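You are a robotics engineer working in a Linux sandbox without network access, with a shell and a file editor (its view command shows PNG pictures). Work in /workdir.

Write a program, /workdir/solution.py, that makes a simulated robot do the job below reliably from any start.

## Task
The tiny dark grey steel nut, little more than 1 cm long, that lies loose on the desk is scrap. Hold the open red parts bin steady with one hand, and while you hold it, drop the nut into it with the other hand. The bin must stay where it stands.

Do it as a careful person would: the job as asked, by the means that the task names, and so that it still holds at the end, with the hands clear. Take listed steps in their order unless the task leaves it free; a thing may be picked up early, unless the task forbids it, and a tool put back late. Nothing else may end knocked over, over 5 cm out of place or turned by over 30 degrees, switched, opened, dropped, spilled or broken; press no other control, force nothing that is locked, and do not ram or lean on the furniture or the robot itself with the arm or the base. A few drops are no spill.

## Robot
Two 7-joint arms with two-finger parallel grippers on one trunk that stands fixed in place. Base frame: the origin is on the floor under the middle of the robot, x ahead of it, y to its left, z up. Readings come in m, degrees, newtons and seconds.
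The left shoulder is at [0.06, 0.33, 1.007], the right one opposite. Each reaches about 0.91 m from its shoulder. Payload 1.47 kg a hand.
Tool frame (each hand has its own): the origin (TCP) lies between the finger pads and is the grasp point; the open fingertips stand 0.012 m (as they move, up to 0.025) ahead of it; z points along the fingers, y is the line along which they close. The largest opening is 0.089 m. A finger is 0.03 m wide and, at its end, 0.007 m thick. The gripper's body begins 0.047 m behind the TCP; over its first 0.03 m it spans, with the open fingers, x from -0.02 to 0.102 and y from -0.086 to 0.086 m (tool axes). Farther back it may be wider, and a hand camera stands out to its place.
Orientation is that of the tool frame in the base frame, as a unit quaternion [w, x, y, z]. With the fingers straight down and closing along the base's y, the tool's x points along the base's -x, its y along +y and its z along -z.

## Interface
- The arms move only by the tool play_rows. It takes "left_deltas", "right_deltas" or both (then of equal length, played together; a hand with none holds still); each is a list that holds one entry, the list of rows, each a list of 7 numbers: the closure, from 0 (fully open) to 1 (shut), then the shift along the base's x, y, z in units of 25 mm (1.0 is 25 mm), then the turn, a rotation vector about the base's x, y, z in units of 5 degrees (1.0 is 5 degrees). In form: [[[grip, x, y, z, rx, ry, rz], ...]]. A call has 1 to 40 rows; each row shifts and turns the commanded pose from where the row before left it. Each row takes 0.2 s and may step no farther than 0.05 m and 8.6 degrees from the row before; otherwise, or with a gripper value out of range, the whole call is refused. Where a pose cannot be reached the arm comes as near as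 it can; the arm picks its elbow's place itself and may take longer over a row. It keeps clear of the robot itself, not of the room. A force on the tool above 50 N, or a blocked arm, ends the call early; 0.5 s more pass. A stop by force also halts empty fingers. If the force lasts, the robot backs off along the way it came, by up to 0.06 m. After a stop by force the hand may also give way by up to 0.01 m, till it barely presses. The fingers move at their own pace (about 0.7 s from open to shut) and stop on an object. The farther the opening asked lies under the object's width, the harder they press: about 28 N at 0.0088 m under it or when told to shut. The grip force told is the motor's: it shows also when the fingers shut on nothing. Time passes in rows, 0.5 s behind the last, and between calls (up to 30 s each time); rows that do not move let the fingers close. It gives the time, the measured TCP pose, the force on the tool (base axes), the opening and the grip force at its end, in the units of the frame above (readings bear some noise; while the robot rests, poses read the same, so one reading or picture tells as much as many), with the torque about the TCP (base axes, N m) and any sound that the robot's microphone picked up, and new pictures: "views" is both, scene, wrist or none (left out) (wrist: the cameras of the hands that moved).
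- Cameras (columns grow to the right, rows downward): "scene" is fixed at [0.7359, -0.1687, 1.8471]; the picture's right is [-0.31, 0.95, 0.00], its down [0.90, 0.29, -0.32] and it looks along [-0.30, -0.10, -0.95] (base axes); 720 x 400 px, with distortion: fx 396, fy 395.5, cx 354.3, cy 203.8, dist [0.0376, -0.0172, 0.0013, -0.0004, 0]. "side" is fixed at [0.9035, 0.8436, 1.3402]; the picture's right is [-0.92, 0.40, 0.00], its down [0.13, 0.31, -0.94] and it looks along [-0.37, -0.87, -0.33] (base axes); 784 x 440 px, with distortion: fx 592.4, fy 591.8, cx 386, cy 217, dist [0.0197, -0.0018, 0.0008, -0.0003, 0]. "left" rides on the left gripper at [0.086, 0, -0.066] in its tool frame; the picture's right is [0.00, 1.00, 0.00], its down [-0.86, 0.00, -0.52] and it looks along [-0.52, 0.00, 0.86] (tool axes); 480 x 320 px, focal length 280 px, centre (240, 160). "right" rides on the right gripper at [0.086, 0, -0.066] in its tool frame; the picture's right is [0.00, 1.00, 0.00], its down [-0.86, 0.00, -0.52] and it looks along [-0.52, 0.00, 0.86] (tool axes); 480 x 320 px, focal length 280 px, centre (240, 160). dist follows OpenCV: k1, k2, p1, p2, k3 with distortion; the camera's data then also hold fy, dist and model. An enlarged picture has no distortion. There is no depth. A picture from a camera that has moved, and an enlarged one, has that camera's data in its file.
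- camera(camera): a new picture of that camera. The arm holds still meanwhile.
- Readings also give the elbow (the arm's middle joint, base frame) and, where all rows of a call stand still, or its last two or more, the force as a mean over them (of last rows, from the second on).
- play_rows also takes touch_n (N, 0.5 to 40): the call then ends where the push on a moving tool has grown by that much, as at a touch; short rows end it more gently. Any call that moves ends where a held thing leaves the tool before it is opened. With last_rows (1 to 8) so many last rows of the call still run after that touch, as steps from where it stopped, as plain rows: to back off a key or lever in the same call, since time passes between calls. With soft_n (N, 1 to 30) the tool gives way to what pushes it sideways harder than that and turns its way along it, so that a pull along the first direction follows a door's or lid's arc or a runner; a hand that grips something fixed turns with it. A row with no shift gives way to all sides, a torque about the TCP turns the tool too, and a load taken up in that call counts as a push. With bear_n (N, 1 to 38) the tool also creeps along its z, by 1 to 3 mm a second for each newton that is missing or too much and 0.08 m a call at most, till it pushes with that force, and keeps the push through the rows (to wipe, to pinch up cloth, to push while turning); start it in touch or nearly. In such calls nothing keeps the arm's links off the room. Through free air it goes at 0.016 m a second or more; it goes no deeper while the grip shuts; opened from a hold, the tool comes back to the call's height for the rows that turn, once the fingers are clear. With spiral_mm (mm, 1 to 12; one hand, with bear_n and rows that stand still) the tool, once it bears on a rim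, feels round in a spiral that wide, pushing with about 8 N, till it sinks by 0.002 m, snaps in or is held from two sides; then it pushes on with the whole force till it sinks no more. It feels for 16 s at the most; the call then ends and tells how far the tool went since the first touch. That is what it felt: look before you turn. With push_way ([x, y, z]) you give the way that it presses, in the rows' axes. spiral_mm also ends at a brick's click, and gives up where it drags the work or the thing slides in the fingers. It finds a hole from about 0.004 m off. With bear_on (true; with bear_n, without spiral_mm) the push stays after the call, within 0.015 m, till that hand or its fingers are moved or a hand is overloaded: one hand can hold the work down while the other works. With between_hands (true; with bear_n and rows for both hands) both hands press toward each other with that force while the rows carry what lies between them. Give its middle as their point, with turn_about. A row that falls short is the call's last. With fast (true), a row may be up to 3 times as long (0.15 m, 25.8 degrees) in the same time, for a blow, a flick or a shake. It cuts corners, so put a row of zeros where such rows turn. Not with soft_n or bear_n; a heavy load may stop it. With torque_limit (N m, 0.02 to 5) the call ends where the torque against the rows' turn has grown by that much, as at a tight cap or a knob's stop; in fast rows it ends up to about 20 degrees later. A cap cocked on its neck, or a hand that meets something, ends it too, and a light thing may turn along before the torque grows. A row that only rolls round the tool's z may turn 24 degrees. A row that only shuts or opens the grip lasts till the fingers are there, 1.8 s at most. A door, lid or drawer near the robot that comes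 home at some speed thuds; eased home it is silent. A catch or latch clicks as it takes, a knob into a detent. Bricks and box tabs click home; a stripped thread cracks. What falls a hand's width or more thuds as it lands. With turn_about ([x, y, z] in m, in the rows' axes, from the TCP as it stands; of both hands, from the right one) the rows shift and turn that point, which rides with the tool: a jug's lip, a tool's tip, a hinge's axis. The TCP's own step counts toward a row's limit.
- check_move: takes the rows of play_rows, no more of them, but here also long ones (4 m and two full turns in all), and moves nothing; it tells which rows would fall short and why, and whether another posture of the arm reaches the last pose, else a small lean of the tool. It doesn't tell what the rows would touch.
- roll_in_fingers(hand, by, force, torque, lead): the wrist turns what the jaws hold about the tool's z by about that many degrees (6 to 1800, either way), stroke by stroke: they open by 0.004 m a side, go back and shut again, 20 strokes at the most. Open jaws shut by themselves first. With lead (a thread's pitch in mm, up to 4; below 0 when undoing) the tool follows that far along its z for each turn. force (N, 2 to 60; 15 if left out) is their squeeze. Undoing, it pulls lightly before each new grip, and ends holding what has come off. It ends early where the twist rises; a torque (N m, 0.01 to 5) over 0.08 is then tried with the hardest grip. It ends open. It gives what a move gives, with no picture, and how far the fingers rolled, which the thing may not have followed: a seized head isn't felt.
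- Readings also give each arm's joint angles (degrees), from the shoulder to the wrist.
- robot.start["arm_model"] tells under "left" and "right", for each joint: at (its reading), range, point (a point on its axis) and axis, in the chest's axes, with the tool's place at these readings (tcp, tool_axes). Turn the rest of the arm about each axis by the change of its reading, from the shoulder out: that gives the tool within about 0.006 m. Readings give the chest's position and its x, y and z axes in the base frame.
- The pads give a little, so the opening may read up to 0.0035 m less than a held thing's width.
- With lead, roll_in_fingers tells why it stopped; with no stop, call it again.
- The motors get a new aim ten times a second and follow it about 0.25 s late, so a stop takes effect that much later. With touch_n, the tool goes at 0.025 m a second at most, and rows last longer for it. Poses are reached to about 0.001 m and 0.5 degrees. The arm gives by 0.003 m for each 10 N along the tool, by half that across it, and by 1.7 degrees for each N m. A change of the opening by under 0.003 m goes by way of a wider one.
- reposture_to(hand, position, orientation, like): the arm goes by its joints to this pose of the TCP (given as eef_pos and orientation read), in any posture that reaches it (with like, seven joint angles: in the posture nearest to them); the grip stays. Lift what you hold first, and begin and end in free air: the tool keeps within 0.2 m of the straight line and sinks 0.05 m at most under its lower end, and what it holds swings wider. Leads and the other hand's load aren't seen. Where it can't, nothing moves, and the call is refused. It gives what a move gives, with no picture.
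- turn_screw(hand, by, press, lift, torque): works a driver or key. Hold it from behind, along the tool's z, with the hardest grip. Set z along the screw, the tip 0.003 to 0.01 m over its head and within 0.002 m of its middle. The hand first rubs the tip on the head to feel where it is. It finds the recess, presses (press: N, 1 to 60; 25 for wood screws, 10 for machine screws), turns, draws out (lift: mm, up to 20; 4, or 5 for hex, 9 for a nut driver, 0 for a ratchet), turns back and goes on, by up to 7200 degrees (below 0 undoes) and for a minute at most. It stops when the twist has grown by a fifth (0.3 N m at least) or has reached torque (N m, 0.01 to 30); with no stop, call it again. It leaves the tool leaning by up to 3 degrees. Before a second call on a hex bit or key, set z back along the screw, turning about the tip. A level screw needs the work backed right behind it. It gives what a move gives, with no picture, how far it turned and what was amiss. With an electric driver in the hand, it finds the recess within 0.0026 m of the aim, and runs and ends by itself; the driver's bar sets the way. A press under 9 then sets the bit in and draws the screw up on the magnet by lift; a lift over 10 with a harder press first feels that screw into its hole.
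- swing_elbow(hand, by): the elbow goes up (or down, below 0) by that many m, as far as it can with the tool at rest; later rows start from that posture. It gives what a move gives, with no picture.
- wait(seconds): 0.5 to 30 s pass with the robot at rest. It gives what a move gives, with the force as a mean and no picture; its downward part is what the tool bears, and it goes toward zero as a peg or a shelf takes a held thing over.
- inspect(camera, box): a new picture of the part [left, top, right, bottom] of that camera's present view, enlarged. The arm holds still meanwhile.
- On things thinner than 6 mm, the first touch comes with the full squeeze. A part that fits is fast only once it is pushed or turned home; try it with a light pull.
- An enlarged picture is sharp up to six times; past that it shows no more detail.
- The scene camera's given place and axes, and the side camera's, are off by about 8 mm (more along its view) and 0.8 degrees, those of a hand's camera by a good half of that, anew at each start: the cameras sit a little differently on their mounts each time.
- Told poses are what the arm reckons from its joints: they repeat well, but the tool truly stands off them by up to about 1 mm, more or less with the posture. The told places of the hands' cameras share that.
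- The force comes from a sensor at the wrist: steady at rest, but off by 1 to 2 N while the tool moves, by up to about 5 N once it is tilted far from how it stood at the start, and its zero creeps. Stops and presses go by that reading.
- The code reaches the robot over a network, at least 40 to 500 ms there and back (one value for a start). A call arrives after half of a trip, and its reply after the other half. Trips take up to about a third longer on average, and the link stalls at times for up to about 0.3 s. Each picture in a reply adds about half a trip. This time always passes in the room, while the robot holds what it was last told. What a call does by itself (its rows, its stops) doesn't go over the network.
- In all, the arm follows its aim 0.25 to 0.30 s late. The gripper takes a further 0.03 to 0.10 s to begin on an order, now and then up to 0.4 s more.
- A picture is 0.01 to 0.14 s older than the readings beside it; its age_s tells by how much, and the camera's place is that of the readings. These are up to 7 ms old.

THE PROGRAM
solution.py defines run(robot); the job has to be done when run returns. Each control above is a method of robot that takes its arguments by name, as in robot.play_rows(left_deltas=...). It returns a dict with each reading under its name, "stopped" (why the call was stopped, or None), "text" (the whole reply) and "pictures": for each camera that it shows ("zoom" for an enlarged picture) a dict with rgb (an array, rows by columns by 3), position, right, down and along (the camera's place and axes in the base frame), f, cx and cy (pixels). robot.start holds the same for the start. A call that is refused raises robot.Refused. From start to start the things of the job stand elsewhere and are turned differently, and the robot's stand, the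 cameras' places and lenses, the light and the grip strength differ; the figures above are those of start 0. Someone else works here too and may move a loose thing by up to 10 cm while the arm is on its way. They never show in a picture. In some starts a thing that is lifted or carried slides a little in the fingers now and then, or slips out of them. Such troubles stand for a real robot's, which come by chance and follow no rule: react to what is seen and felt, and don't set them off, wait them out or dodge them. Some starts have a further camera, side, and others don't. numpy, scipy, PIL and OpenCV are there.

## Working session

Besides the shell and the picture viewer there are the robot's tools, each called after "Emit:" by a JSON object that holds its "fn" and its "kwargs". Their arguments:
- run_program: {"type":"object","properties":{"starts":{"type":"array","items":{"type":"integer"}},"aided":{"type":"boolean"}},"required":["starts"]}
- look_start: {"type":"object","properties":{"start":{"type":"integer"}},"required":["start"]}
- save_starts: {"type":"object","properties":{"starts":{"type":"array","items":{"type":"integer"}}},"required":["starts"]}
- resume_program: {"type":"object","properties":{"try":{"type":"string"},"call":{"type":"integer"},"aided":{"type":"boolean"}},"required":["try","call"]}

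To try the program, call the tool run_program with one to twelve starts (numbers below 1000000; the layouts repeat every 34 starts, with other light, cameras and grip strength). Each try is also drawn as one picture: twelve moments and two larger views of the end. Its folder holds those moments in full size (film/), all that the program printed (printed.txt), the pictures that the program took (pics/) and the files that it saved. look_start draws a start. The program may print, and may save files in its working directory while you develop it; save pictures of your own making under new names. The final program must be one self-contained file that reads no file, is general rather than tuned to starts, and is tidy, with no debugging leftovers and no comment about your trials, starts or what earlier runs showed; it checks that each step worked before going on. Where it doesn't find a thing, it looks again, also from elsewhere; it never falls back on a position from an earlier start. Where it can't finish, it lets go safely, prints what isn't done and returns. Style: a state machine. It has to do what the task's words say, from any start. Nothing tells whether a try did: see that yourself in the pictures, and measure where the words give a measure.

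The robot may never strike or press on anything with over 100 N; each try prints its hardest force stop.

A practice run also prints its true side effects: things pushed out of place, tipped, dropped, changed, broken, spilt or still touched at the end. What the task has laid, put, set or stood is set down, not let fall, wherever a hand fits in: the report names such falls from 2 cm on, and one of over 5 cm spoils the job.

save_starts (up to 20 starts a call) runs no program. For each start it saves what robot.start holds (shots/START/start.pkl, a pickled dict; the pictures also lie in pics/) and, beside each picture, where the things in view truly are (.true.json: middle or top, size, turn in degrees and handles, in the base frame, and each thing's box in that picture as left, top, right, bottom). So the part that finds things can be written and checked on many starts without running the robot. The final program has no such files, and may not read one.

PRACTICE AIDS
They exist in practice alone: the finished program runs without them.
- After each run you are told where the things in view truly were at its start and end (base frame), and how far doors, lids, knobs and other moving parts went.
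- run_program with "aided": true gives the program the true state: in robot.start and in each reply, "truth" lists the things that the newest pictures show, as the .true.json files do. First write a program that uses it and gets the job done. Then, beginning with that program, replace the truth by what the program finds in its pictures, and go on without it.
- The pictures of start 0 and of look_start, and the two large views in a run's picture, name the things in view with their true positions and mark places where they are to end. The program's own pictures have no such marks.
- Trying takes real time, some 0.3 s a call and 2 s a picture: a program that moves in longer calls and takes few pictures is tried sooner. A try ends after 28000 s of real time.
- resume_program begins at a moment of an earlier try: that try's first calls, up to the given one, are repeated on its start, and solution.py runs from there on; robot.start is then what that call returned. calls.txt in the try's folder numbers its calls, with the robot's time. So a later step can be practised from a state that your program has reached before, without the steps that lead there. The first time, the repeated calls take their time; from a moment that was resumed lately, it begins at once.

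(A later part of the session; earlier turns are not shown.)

```bash
cd /workdir && ls && ls runs runs/005_start1 && cat runs/005_start1/trace.txt | cut -c1-220 | head -120
```

```text
build.sh
dev.py
pics
runs
shim.py
shots
solution.py
src
start0
runs:
003_start0
004_start33
005_start1

runs/005_start1:
calls.txt
film
film.png
log.pkl
pics
printed.txt
solution.py
trace.txt
>> survey t=0 call=0
>> choose_hands t=0 call=0
>> sight_bin t=8.2 call=2
>> hold_bin t=12.9 call=5
   bin_still_there True [0.6487, 0.034, 0.7486, 3.4233]
   bin_still_there True [0.6487, 0.0341, 0.7487, 3.4239]
   bin_still_there True [0.6487, 0.0343, 0.7491, 3.4245]
   bin_is_held True [0.6487, 0.0343, 0.7491, 3.4245]
>> sight_nut t=29.6 call=16
     fit_nut [0.6569, -0.3999, 0.7491, 2.9314] 0.9069
>> pick_nut t=33.1 call=20
     fit_nut [0.6588, -0.4001, 0.7491, 1.3785] 0.508
   nut_still_there True [0.6588, -0.4001, 0.7491, 1.3785]
     fit_nut [0.6615, -0.4015, 0.7491, 3.0137] 0.0405
   nut_still_there False [0.6588, -0.4001, 0.7491, 1.3785]
>> sight_nut t=41.1 call=26
     fit_nut [0.6108, -0.4337, 0.7491, 2.8239] 0.9143
>> pick_nut t=48.5 call=32
     fit_nut [0.6127, -0.436, 0.7491, 1.179] 0.4931
   nut_still_there True [0.6127, -0.436, 0.7491, 4.3206]
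     fit_nut [0.6106, -0.4347, 0.7491, 2.7401] 0.6782
   nut_still_there True [0.6106, -0.4347, 0.7491, 5.8817]
     fit_nut [0.6102, -0.4348, 0.7491, 2.8715] 0.5995
   nut_still_there True [0.6102, -0.4348, 0.7491, 6.0131]
     fit_nut [0.6138, -0.4335, 0.7502, 1.2904] 0.4973
   nut_still_there True [0.6138, -0.4335, 0.7502, 7.5736]
>> sight_nut t=62.5 call=43
     fit_nut [0.6112, -0.4336, 0.7491, 2.8267] 0.8168
>> pick_nut t=70.5 call=49
     fit_nut [0.6126, -0.4358, 0.7491, 1.1629] 0.5829
   nut_still_there True [0.6126, -0.4358, 0.7491, 4.3045]
     fit_nut [0.6121, -0.436, 0.7491, 1.3109] 0.6318
   nut_still_there True [0.6121, -0.436, 0.7491, 4.4525]
     fit_nut [0.6104, -0.4347, 0.7491, 2.7498] 0.5829
   nut_still_there True [0.6104, -0.4347, 0.7491, 5.8914]
     fit_nut [0.6142, -0.4329, 0.75, 1.2747] 0.4657
   nut_still_there True [0.6142, -0.4329, 0.75, 4.4163]
>> sight_nut t=84.6 call=60
     fit_nut [0.6112, -0.4335, 0.7491, 2.8241] 0.8366
>> pick_nut t=92.6 call=66
     fit_nut [0.6126, -0.4376, 0.7491, 1.3947] 0.5204
   nut_still_there True [0.6126, -0.4376, 0.7491, 1.3947]
     fit_nut [0.6106, -0.4356, 0.7491, -0.0111] 0.7069
   nut_still_there True [0.6106, -0.4356, 0.7491, -0.0111]
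     fit_nut [0.6131, -0.4336, 0.7491, 1.7779] 0.5286
   nut_still_there True [0.6131, -0.4336, 0.7491, -1.3637]
     fit_nut [0.6115, -0.4347, 0.7502, 2.8261] 0.5993
   nut_still_there True [0.6115, -0.4347, 0.7502, -0.3155]
>> carry_nut t=113.0 call=80
   bin_is_held True [0.6487, 0.0343, 0.7491, 3.4245]
PRINT carry_nut: stopped in row 24 (right hand): the held thing left the tool; the commanded pose is now the measured one
>> recover t=119.0 call=83
>> nut_lost t=119.0 call=83
PRINT The nut slipped out of the fingers.
>> sight_nut t=119.0 call=83
     fit_nut [0.651, -0.302, 0.7491, 1.6325] 0.9389
>> pick_nut t=124.0 call=88
     fit_nut [0.6521, -0.3025, 0.7491, 1.6373] 0.9735
   nut_still_there True [0.6521, -0.3025, 0.7491, 1.6373]
     fit_nut [0.651, -0.3043, 0.7491, 2.8171] 0.4873
   nut_still_there True [0.651, -0.3043, 0.7491, 2.8171]
     fit_nut [0.6529, -0.3047, 0.7491, 1.4818] 0.4877
   nut_still_there True [0.6529, -0.3047, 0.7491, 1.4818]
     fit_nut [0.653, -0.3058, 0.75, 1.4545] 0.4778
   nut_still_there True [0.653, -0.3058, 0.75, 1.4545]
>> carry_nut t=147.8 call=102
   bin_is_held True [0.6487, 0.0343, 0.7491, 3.4245]
>> drop_nut t=171.0 call=108
   bin_is_held False [0.6487, 0.0343, 0.7491, 3.4245]
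>> carry_nut t=174.0 call=110
   bin_is_held True [0.6487, 0.0343, 0.7491, 3.4245]
>> drop_nut t=185.0 call=115
   bin_is_held False [0.6487, 0.0343, 0.7491, 3.4245]
>> carry_nut t=187.9 call=117
   bin_is_held True [0.6487, 0.0343, 0.7491, 3.4245]
>> drop_nut t=198.8 call=122
   bin_is_held False [0.6487, 0.0343, 0.7491, 3.4245]
>> carry_nut t=201.7 call=124
   bin_is_held True [0.6487, 0.0343, 0.7491, 3.4245]
>> drop_nut t=212.8 call=129
   bin_is_held False [0.6487, 0.0343, 0.7491, 3.4245]
>> carry_nut t=215.8 call=131
   bin_is_held True [0.6487, 0.0343, 0.7491, 3.4245]
>> drop_nut t=226.7 call=136
   bin_is_held False [0.6487, 0.0343, 0.7491, 3.4245]
>> carry_nut t=229.7 call=138
   bin_is_held True [0.6487, 0.0343, 0.7491, 3.4245]
>> drop_nut t=240.8 call=143
   bin_is_held False [0.6487, 0.0343, 0.7491, 3.4245]
>> carry_nut t=243.8 call=145
   bin_is_held True [0.6487, 0.0343, 0.7491, 3.4245]
PRINT carry_nut: stopped in row 2 (right hand): the held thing left the tool; the commanded pose is now the measured one
>> recover t=248.4 call=150
>> nut_lost t=248.4 call=150
PRINT The nut slipped out of the fingers.
>> check_bin t=248.4 call=150
>> finish t=248.4 call=151
PRINT Done: the nut is in the bin.
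```

```bash
cd /workdir && cat src/h_job.py
```

```text
# ---------------------------------------------------------------- the job

class Job:
    """The state machine. Each state is a method that returns the next state, or None at the end."""
    MOST_VISITS = {"survey": 5, "choose_hands": 6, "sight_nut": 40, "search_nut": 40, "recover": 6}
    USUAL_VISITS = 8

    def __init__(self, robot):
        self.robot = robot
        readings = dict(robot.start)
        self.hands = [Hand(robot, side, readings) for side in ("left", "right")]
        self.holder, self.picker = self.hands
        self.fixed_cameras = [name for name in ("scene", "side") if name in robot.start["pictures"]]
        self.level = USUAL_DESK_HEIGHT
        self.bin = self.nut = self.clutter = self.grip = None
        self.sightings = []
        self.places = None
        self.holding = self.carrying = self.dropped = False
        self.was_over_bin = False
        self.visits = {}

    def run(self):
        state = self.survey
        while state is not None:
            name = state.__name__
            self.visits[name] = self.visits.get(name, 0) + 1
            if self.visits[name] > self.MOST_VISITS.get(name, self.USUAL_VISITS):
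                print(f"Giving up: too many tries at {name}.")
                break
            try:
                state = state()
            except (Halted, self.robot.Refused) as trouble:
                print(f"{name}: {trouble}")
                state = self.recover
        self.finish()

    # ---- getting about

    def other(self, hand):
        return self.hands[hand is self.hands[0]]

    def way_is_clear(self, hand, joints, floor):
        """Whether an even turn of the joints keeps off the other arm, the bin and the height given."""
        balls = hand.arm.balls(np.linspace(hand.joints, joints, 25), hand.opening)
        gaps = [(gap_between(balls, self.other(hand).balls()), ARM_GAP - 0.005),
                ((balls[..., 2] - balls[..., 3]).min(1) - floor, 0.0)]
        if self.bin is not None:
            gaps.append((gap_to_bin(balls, self.bin), 0.006))
        return all(gap.min() >= min(least, gap[0] - 0.001) for gap, least in gaps)

    def park(self, hand):
        """Take an empty hand up and back to its own side, out of the cameras' and the other hand's way."""
        self.rise(hand)
        position = hand.arm.shoulder * [1, 1.15, 0] + [0.30, 0, self.level + 0.38]
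        joints = hand.arm.inverse(position[None], orientation(np.zeros(1)))[0][0]
        if np.abs(joints - hand.joints).max() > 0.05:
            hand.reposture(joints)

    def rise(self, hand):
        """Draw a hand back along its fingers until they are above the bin's rim."""
        lacking = self.level + BIN_HEIGHT + 0.04 - hand.fingertips[2]
        if lacking > 0.005:
            position, rotation = hand.pose
            back = min(lacking / -rotation[2, 2], PICK_APPROACH)
            hand.move(position - back * rotation[:, 2] + (lacking + back * rotation[2, 2]) * UP)

    def look_at(self, hand, target, distance):
        """Bring an empty hand's camera over the target. Returns its view, or None if it can't get there."""
        self.rise(hand)
        if hand.asked < FULL_OPENING:
            hand.set_opening(FULL_OPENING)
        floor = self.level + BIN_HEIGHT + 0.02
        for by_way_of_park in (False, True):
            for extra in (0.0, 0.06):
                options = look_options(hand.arm, target, distance + extra, self.other(hand).balls())
                for option in options[:25]:
                    if self.way_is_clear(hand, option.joints, floor):
                        hand.reposture(option.joints)
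                        return hand.look()
            if not by_way_of_park:
                self.park(hand)
        return None

    def go_to_entry(self, hand, options, speed):
        """Go to where the best of the options that has a clear way begins. Returns that option."""
        for option in options[:40]:
            if self.way_is_clear(hand, option.entry, self.level + 0.06):
                path = hand.arc_to(option.entry)
                if hand.can_follow(path):
                    hand.follow(path, speed)
                    return option
        return None

    def let_go_of_bin(self):
        if self.holding:
            self.holder.set_opening(HOLD_OPENING)
            self.holding = False
            self.holder.back_off(HOLD_APPROACH + 0.02, speed=0.08)

    # ---- looking

    def fixed_views(self):
        return [View(self.robot.camera(camera=name)["pictures"][name]) for name in self.fixed_cameras]

    def specks_in(self, views):
        """Spots in the fixed cameras' views that may be the nut and lie within an arm's reach."""
        found = []
        for view, weight in zip(views, (1.0, 0.7)):
            for score, point in find_specks(view, desk_mask(view, self.bin[:3]), self.level):
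                if score > 0.1 and any(np.linalg.norm(point - hand.arm.shoulder) < 0.98 for hand in self.hands):
                    found.append((score * weight, point))
        return [point for _, point in distinct(found, 0.05)]

    def desk_places(self, spacing):
        """A grid over the reachable area at the desk's height, nearest to the last known place first."""
        x, y = combinations(np.arange(0.45, 0.95, spacing), np.arange(-0.5, 0.6, spacing))
        places = np.column_stack([x, y, np.full(len(x), self.level)])
        centre = next((known[:3] for known in (self.nut, self.bin) if known is not None), places.mean(0))
        return places[np.argsort(np.linalg.norm(places - centre, axis=-1))]

    def nearer_hand(self, point):
        return min(self.hands, key=lambda hand: np.linalg.norm(point - hand.arm.shoulder))

    def bin_still_there(self):
        """Look from the holding hand; if the bin is where it was, sharpen its pose with this view too."""
        sighting = BinSighting(self.holder.look())
        if not sighting.agrees(self.bin):
            return False
        self.sightings.append(sighting)
        fits = [fit_bin(self.sightings, self.bin + [0, 0, 0, flip], 0.01, (2.5, 0.8)) for flip in (0, np.pi)]
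        turned = np.diff([sum(s.quality(fit) for s in self.sightings) for fit in fits])[0] > 0
        self.bin = fits[int(turned)]
        if turned:
            self.grip = self.grip * [-1, -1, -1, 1]
        self.level = self.bin[2]
        return True

    def nut_still_there(self):
        """Look from the picking hand; if the nut is about where it was, update its pose."""
        view = self.picker.look()
        if self.nut is None or not view.inside(view.project(self.nut[:3]), 15):
            return False
        pose, contrast = fit_nut(view, self.nut[:3])
        if contrast < NUT_CONTRAST:
            return False
        pose[3] = self.nut[3] + wrap(pose[3] - self.nut[3], np.pi)
        self.nut = pose
        return True

    def nut_is_held(self):
        return NUT_HEIGHT - 0.0025 < self.picker.opening < np.hypot(NUT_LENGTH, NUT_WIDTH) + 0.002

    def places_to_search(self):
        """Where to look for the nut: at what the fixed cameras show, then all over the desk, then once more."""
        for _ in range(2):
            self.park(self.picker)
            yield from self.specks_in(self.fixed_views())[:3]
            self.let_go_of_bin()
            for hand in self.hands:
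                self.park(hand)
            yield from self.specks_in(self.fixed_views())[:3]
            yield from self.desk_places(0.25)

    # ---- states

    def survey(self):
        """Find the bin and the nut roughly, with the fixed cameras."""
        if self.visits["survey"] == 1:
            views = [View(self.robot.start["pictures"][name]) for name in self.fixed_cameras]
        else:
            for hand in self.hands:
                if not (self.carrying and hand is self.picker):
                    self.park(hand)
            views = self.fixed_views()
        fits = [BinSighting(view).locate(self.level, 0.008) for view in views]
        good = [pose for pose, overlap in fits if overlap > 0.8]
        if not good:
            return self.survey if self.visits["survey"] == 1 else self.search_bin
        self.bin = good[0]
        self.level = self.bin[2]
        if self.nut is None:
            self.nut = next((np.append(point, 0.0) for point in self.specks_in(views)), None)
        return self.sight_bin if self.carrying else self.choose_hands

    def search_bin(self):
        """The fixed cameras don't show the bin: sweep the desk with the hand cameras."""
        self.bin = None
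        for place in self.desk_places(0.3):
            hand = self.nearer_hand(place)
            if self.carrying and hand is self.picker:
                continue
            view = self.look_at(hand, place, 0.42)
            pose, overlap = BinSighting(view).locate(self.level, 0.02) if view else (None, 0.0)
            self.park(hand)
            if overlap > 0.8:
                self.bin = pose
                return self.sight_bin if self.carrying else self.choose_hands
        print("The bin was not found.")
        return None

    def choose_hands(self):
        """Give the bin to one hand and the nut to the other, whichever way round suits their reach."""
        costs = [min(rank_holds(hand.arm, self.other(hand).arm, self.bin, self.nut).cost, default=np.inf)
                 for hand in self.hands]
        self.holder = self.hands[int(np.argmin(costs))] if min(costs) < np.inf else self.nearer_hand(self.bin[:3])
        self.picker = self.other(self.holder)
        self.park(self.picker)
        return self.sight_bin

    def sight_bin(self):
        """Measure the bin's pose, and with it the desk's height, from above."""
        view = self.look_at(self.holder, self.bin[:3] + UP * BIN_HEIGHT, 0.28)
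        if view is None:
            return self.survey
        sighting = BinSighting(view)
        pose, overlap = sighting.locate(self.level, 0.03)
        if overlap < 0.8:
            return self.survey
        shift = np.linalg.norm(pose[:2] - self.bin[:2])
        self.bin, self.sightings = pose, [sighting]
        if shift > 0.05:
            return self.sight_bin if self.carrying else self.choose_hands
        self.level = pose[2]
        return self.hold_bin

    def hold_bin(self):
        """Come down astride a long wall, centre on it and pinch it."""
        hand = self.holder
        options = rank_holds(hand.arm, self.picker.arm, self.bin, None if self.carrying else self.nut)
        hand.set_opening(HOLD_OPENING)
        option = self.go_to_entry(hand, options, 0.18)
        if option is None:
            return self.survey
        self.grip = option.grip
        for back, guard in ((HOLD_DEPTH + 0.016, {}), (0.0, {"touch_n": 4.0}), (0.0, {})):
            if not self.bin_still_there():
                return self.sight_bin
            position, rotation = hold_pose(self.bin, *self.grip)
            hand.move(position - back * rotation[:, 2], rotation, speed=0.06, **guard)
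        self.holding = True
        hand.set_opening(0.0)
        if not self.bin_is_held():
            self.let_go_of_bin()
            return self.sight_bin
        return self.carry_nut if self.carrying else self.sight_nut

    def bin_is_held(self):
        """The fingers are shut hard, and the picture shows the wall between them."""
        hand = self.holder
        if not self.holding or hand.opening > WALL + 0.004 or hand.read("finger_force") < 5:
            return False
        wall_off = abs(to_local(self.bin, hand.fingertips)[0]) - (HALF_W - WALL / 2)
        return abs(wall_off) < 0.004 and BinSighting(hand.look()).agrees(self.bin)

    def sight_nut(self):
        """Look at the nut from above: make sure that it is the nut, and map what lies around it."""
        if self.nut is None:
            return self.search_nut
        aim = np.append(self.nut[:2], self.level)
        hand = self.picker if self.holding else self.nearer_hand(aim)
        if not self.holding:
            self.park(self.other(hand))
        view = self.look_at(hand, aim, 0.30)
        if view is None:
            return self.search_nut
        surface = desk_mask(view, aim)
        for score, point in find_specks(view, surface, self.level)[:3]:
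            if score < 0.2:
                break
            pose, contrast = fit_nut(hand.look_closely(view, point, 0.06), point)
            if contrast > NUT_CONTRAST:
                self.nut, self.places = pose, None
                if not self.holding:
                    return self.choose_hands
                if np.linalg.norm(point - aim) > 0.07:
                    return self.sight_nut
                self.clutter = Clutter(view, surface, pose[:3])
                return self.pick_nut
        return self.search_nut

    def search_nut(self):
        """The nut isn't where it was expected: take the next place to look."""
        if self.was_over_bin:
            return self.check_bin
        self.places = self.places or self.places_to_search()
        place = next(self.places, None)
        if place is None:
            print("The nut was not found.")
            return None
        self.nut = np.append(place, 0.0)
        return self.sight_nut

    def pick_nut(self):
        """Come down around the nut, looking at each stage, until the fingertips touch the desk; then grip."""
        hand = self.picker
        options = pick_options(hand.arm, self.nut, self.bin, self.clutter, self.holder.balls())
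        hand.set_opening(NUT_OPENING)
        option = self.go_to_entry(hand, options, 0.18)
        if option is None:
            self.let_go_of_bin()
            self.park(self.holder)
            return self.choose_hands

        def goal():
            return pick_pose(self.nut, option.heading, option.lean)

        if not self.nut_still_there():
            return self.sight_nut
        position, rotation = goal()
        hand.move(position - 0.03 * rotation[:, 2] + 0.01 * UP, rotation)
        if not self.nut_still_there():
            return self.sight_nut
        hand.move(goal()[0] + 0.009 * UP, rotation, speed=0.025, touch_n=4.0)
        if not self.nut_still_there():
            return self.sight_nut
        hand.move(goal()[0] + 0.007 * UP, rotation)
        if not hand.feel_down(0.018):
            return self.sight_nut
        self.nut[2] += hand.pose[0][2] - goal()[0][2]
        if not self.nut_still_there() or np.linalg.norm(goal()[0] - hand.pose[0]) > 0.003:
            self.nut[2] = self.level
            return self.sight_nut
        hand.set_opening(0.0)
        if self.nut_is_held():
            self.carrying = True
            hand.move(hand.pose[0] + 0.01 * UP, speed=0.03)
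            hand.back_off(PICK_APPROACH - 0.01, speed=0.10)
            return self.carry_nut
        hand.set_opening(NUT_OPENING)
        return self.sight_nut

    def carry_nut(self):
        """Take the nut over the held bin and lower it toward the floor."""
        hand = self.picker
        if not self.nut_is_held():
            return self.nut_lost
        if not self.bin_is_held():
            self.let_go_of_bin()
            return self.sight_bin
        options = drop_options(hand.arm, self.bin).clear_of_arm(hand.arm, NUT_OPENING, self.holder.balls()).best_first()
        option = self.go_to_entry(hand, options, 0.15)
        if option is None:
            self.let_go_of_bin()
            return self.sight_bin
        if not self.nut_is_held():
            return self.nut_lost
        hand.move(option.backed(DROP_APPROACH - 0.01), option.rotation)
        hand.move(option.position, option.rotation, speed=0.025, touch_n=6.0)
        return self.drop_nut

    def nut_lost(self):
        """The nut has left the fingers: look for it below where that was noticed."""
        print("The nut slipped out of the fingers.")
        self.carrying = False
        self.nut = np.array([*self.picker.fingertips[:2], self.level, 0.0])
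        local = np.abs(to_local(self.bin, self.nut[:3]))
        self.was_over_bin = local[0] < HALF_W + 0.05 and local[1] < HALF_L + 0.05
        return self.check_bin if self.was_over_bin else self.sight_nut

    def drop_nut(self):
        hand = self.picker
        if not self.bin_is_held():
            self.rise(hand)
            return self.carry_nut
        hand.set_opening(NUT_OPENING)
        self.carrying, self.was_over_bin = False, True
        self.nut = np.array([*hand.fingertips[:2], self.level, 0.0])
        return self.check_bin

    def check_bin(self):
        """See the nut lying in the bin, if need be from several places."""
        hand = self.picker
        self.rise(hand)
        self.dropped = nut_in_bin(hand.look(), self.bin) is not None
        for along in (0.0, -0.06, 0.06):
            if not self.dropped:
                view = self.look_at(hand, to_base(self.bin, [0, along, 0]), 0.33)
                self.dropped = view is not None and nut_in_bin(view, self.bin) is not None
        self.was_over_bin = False
        return None if self.dropped else self.sight_nut

    def recover(self):
        """After a move that went wrong: get clear, then go on from what is still true."""
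        if self.carrying and not self.nut_is_held():
            return self.nut_lost
        self.rise(self.picker)
        if not self.holding:
            self.rise(self.holder)
            return self.survey
        return self.carry_nut if self.carrying else self.search_nut if self.was_over_bin else self.sight_nut

    def put_nut_back(self):
        """Set a nut that is still in the fingers down where it was taken from."""
        hand = self.picker
        if self.carrying and self.nut_is_held():
            self.rise(hand)
            option = self.go_to_entry(hand, pick_options(hand.arm, self.nut, self.bin, self.clutter), 0.15)
            if option is not None:
                hand.move(option.position + 0.015 * UP, option.rotation)
                hand.feel_down(0.025)
                hand.set_opening(NUT_OPENING)
                self.carrying = False

    def finish(self):
        """Let go of everything, take the hands clear and tell how it went."""
        for step in (self.put_nut_back, lambda: self.park(self.picker), self.let_go_of_bin, lambda: self.park(self.holder)):
            try:
                step()
            except (Halted, self.robot.Refused) as trouble:
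                print(f"While getting clear: {trouble}")
        print("Done: the nut is in the bin." if self.dropped else "Not done: the nut was not seen in the bin.")


def run(robot):
    Job(robot).run()
```

```bash
cd /workdir && cat src/a_head.py src/g_hand.py shim.py build.sh
```

```text
"""Hold the red parts bin with one hand and drop the loose steel nut into it with the other."""
import itertools

import cv2
import numpy as np
from scipy import ndimage
from scipy.optimize import least_squares, minimize
from scipy.spatial.distance import cdist
from scipy.spatial.transform import Rotation

# The bin (m). Its frame: x across, y from the low front wall to the back wall, z up from the desk.
BIN_WIDTH, BIN_LENGTH, BIN_HEIGHT = 0.150, 0.235, 0.125
BIN_FRONT = 0.065
WALL = 0.003
LEDGE = 0.013
BETWEEN_RIBS = (-0.06, 0.0, 0.06)

# The nut (m): a block with a round boss on top.
NUT_LENGTH, NUT_WIDTH, NUT_HEIGHT = 0.012, 0.008, 0.006
NUT_BLOCK = 0.004
NUT_BOSS = 0.007

# The hand (m, tool frame).
CAMERA_PLACE = np.array([0.086, 0.0, -0.066])
CAMERA_AXIS = np.array([-0.517, 0.0, 0.856])
FINGER_HALF_WIDTH = 0.015
FULL_OPENING = 0.089
WRIST_LENGTH = 0.247  # from the TCP back to the wrist, along the tool
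JOINT_MARGIN = np.radians(10)

# How the job is done (m).
HOLD_OPENING, HOLD_DEPTH, HOLD_APPROACH = 0.040, 0.022, 0.07
NUT_OPENING, PICK_APPROACH, DROP_APPROACH = 0.022, 0.15, 0.16
ARM_GAP = 0.025
NUT_CONTRAST = 0.3  # least contrast along the outline of what counts as the nut
OUT_OF_REACH = 50.0  # cost of a plan in which the nut seems too far for the hand that is to fetch it
USUAL_DESK_HEIGHT = 0.75
UP = np.array([0.0, 0.0, 1.0])


def unit(v):
    return v / np.maximum(np.linalg.norm(v, axis=-1, keepdims=True), 1e-12)


def yaw_matrix(yaw):
    c, s = np.cos(yaw), np.sin(yaw)
    return np.array([[c, -s, 0], [s, c, 0], [0, 0, 1]])


def wrap(angle, period=2 * np.pi):
    return (angle + period / 2) % period - period / 2




# ---------------------------------------------------------------- moving a hand

ROW_TIME, ROW_SHIFT, ROW_TURN, MOST_ROWS = 0.2, 0.025, np.radians(5), 40


class Halted(Exception):
    """A move did not get where it was to go."""


class Hand:
    """One arm with its gripper and camera."""

    def __init__(self, robot, side, readings):
        self.robot, self.side, self.readings = robot, side, readings
        self.arm = Arm(robot.start, side)
        self.camera = HandCamera()
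        self.asked = FULL_OPENING
        self.camera.calibrate(robot.start["pictures"][side], self.pose, self.opening)

    def read(self, name):
        return np.array(self.readings[f"{self.side}_{name}"], float)

    @property
    def pose(self):
        return self.read("eef_pos"), Rotation.from_quat(np.roll(self.read("orientation"), -1)).as_matrix()

    @property
    def joints(self):
        return np.radians(self.read("joint angles"))

    @property
    def opening(self):
        return float(self.read("opening"))

    @property
    def fingertips(self):
        position, rotation = self.pose
        return position + tip_ahead(self.opening) * rotation[:, 2]

    def balls(self):
        return self.arm.balls(self.joints[None], self.opening)[0]

    def call(self, control, **arguments):
        reply = getattr(self.robot, control)(**arguments)
        self.readings.update({name: value for name, value in reply.items() if name.startswith(("left_", "right_"))})
        return reply

    def deltas(self, steps):
        closure = float(np.clip(1 - self.asked / FULL_OPENING, 0, 1))
        return {f"{self.side}_deltas": [[[closure, *map(float, step)] for step in steps]]}

    def play(self, steps, **options):
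        """Play the steps and let the arm settle. Returns why it was stopped, if it was."""
        steps = list(steps) + [np.zeros(6)] * 2
        for first in range(0, len(steps), MOST_ROWS):
            stopped = self.call("play_rows", **self.deltas(steps[first:first + MOST_ROWS]), **options)["stopped"]
            if stopped:
                return stopped
        return None

    def set_opening(self, opening):
        self.asked = opening
        self.play([np.zeros(6)])

    @staticmethod
    def steps_along(path, speed, eased=True):
        """Rows for a path, which gives tool poses for shares from 0 to 1."""
        def steps(shares):
            positions, rotations = path(shares)
            turns = Rotation.from_matrix(rotations[1:] @ rotations[:-1].transpose(0, 2, 1)).as_rotvec()
            return np.diff(positions, axis=0), turns

        shifts, turns = (np.linalg.norm(part, axis=-1).max() * 20 for part in steps(np.linspace(0, 1, 21)))
        count = max(shifts / (speed * ROW_TIME), turns / np.radians(7)) * (1.5 if eased else 1)
        shares = np.linspace(0, 1, max(1, int(np.ceil(count))) + 1)
        shifts, turns = steps(shares ** 2 * (3 - 2 * shares) if eased else shares)
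        return np.hstack([shifts / ROW_SHIFT, turns / ROW_TURN])

    def line_to(self, position, rotation):
        start, axes = self.pose
        twist = Rotation.from_matrix(rotation @ axes.T).as_rotvec()
        return lambda shares: (start + shares[:, None] * (position - start), turn(shares[:, None] * twist) @ axes)

    def arc_to(self, joints):
        """The path that the tool takes when all joints turn evenly."""
        first = self.joints
        offset = self.pose[0] - self.arm.forward(first[None])[0][0]

        def path(shares):
            positions, rotations = self.arm.forward(first + shares[:, None] * (joints - first))[:2]
            return positions + (1 - shares[:, None]) * offset, rotations
        return path

    def can_follow(self, path):
        steps = self.steps_along(path, 0.2, eased=False)[:MOST_ROWS]
        return "fall short" not in self.robot.check_move(**self.deltas(steps))["text"]

    def follow(self, path, speed, **options):
        goal = path(np.ones(1))[0][0]
        stopped = self.play(self.steps_along(path, speed, eased=not options), **options)
        missed = np.linalg.norm(self.pose[0] - goal)
        if missed > 0.006 or stopped and missed > 0.002:
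            raise Halted(stopped or f"the {self.side} hand fell short by {missed:.3f} m")

    def move(self, position, rotation=None, speed=0.12, **options):
        self.follow(self.line_to(position, self.pose[1] if rotation is None else rotation), speed, **options)

    def back_off(self, distance, speed=0.12):
        position, rotation = self.pose
        self.move(position - distance * rotation[:, 2], speed=speed)

    def feel_down(self, depth):
        """Go down slowly until something is felt. Returns whether something was."""
        position, rotation = self.pose
        steps = self.steps_along(self.line_to(position - depth * UP, rotation), 0.006, eased=False)
        return self.play(steps, touch_n=3.0) is not None

    def reposture(self, joints):
        positions, rotations = self.arm.forward(joints[None])[:2]
        quaternion = np.roll(Rotation.from_matrix(rotations[0]).as_quat(), 1)
        try:
            self.call("reposture_to", hand=self.side, position=positions[0].tolist(),
                      orientation=quaternion.tolist(), like=np.degrees(joints).tolist())
        except self.robot.Refused:
            self.follow(self.arc_to(joints), 0.2)
        self.play([])
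        if np.linalg.norm(self.pose[0] - positions[0]) > 0.01:
            raise Halted(f"the {self.side} arm did not reach its posture")

    def look(self):
        picture = self.robot.camera(camera=self.side)["pictures"][self.side]
        if self.opening > FULL_OPENING - 0.002:
            self.camera.calibrate(picture, self.pose, self.opening)
        return self.camera.view(picture, self.pose, self.opening)

    def look_closely(self, view, point, size):
        """An enlarged picture of a patch that size around the point."""
        box = box_around(view, point, size)
        picture = self.robot.inspect(camera=self.side, box=box)["pictures"]["zoom"]
        return self.camera.view(picture, self.pose, self.opening)


def box_around(view, point, size):
    half = np.array([view.width / view.height, 1]) * max(
        view.height / 12, min(size / 2 * view.f[0] / np.linalg.norm(point - view.origin), view.height / 2 - 1))
    middle = np.clip(view.project(point), half, [view.width, view.height] - half)
    return [int(round(value)) for value in (*(middle - half), *(middle + half))]


# ---- development shim
import pickle as _p, time as _t, traceback as _tb
_LOG=[]
class _Spy:
    def __init__(s,r): s._r=r; s.start=r.start; s.Refused=r.Refused; s.clock=0
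    def __getattr__(s,n):
        f=getattr(s._r,n)
        def g(**k):
            try: r=f(**k)
            except s.Refused as e:
                _LOG.append(('refused',n,k,str(e))); raise
            s.clock=r.get('clock',s.clock)
            _LOG.append(('call',n,k,r)); return r
        return g
_lines=[]
def _note(*a):
    t=' '.join(str(np.round(x,4).tolist()) if isinstance(x,(np.ndarray,float)) else str(x) for x in a); _lines.append(t); _LOG.append(('note',t))
def _wrap(name):
    f=getattr(Job,name)
    def g(self,*a,**k):
        if name in _STATES: _note(f'>> {name} t={self.robot.clock} call={sum(x[0]=="call" for x in _LOG)}')
        r=f(self,*a,**k)
        if name not in _STATES: _note('  ',name,r, self.bin if 'bin' in name else self.nut)
        _LOG.append(('state',name,dict(bin=None if self.bin is None else self.bin.copy(),nut=None if self.nut is None else self.nut.copy(),holder=self.holder.side,cams={h.side:(h.camera.shift,h.camera.roll) for h in self.hands})))
        return r
    g.__name__=name; setattr(Job,name,g)
_STATES=[n for n in 'survey search_bin choose_hands sight_bin hold_bin sight_nut search_nut pick_nut carry_nut nut_lost drop_nut check_bin recover finish'.split() if hasattr(Job,n)]
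for _n in _STATES+['bin_still_there','nut_still_there','bin_is_held']: _wrap(_n)
_fit_nut=fit_nut
def fit_nut(*a,**k):
    r=_fit_nut(*a,**k); _note('     fit_nut',r[0],r[1]); return r
_print=print
def print(*a): _note('PRINT',*a); _print(*a)
def run(robot):
    try:
        job=Job(_Spy(robot))
        if '_tweak' in globals(): _tweak(job)
        job.run()
    except Exception:
        _note(_tb.format_exc()); _print(_tb.format_exc()[-600:])
    _p.dump((robot.start,_LOG),open('log.pkl','wb')); open('trace.txt','w').write('\n'.join(_lines)+'\n')
#!/bin/bash
cd /workdir; cat src/*.py > solution.py
[ -n "$1" ] && cat shim.py >> solution.py
[ -n "$2" ] && cat $2 >> solution.py
python3 -c "import solution"; wc -l solution.py
```

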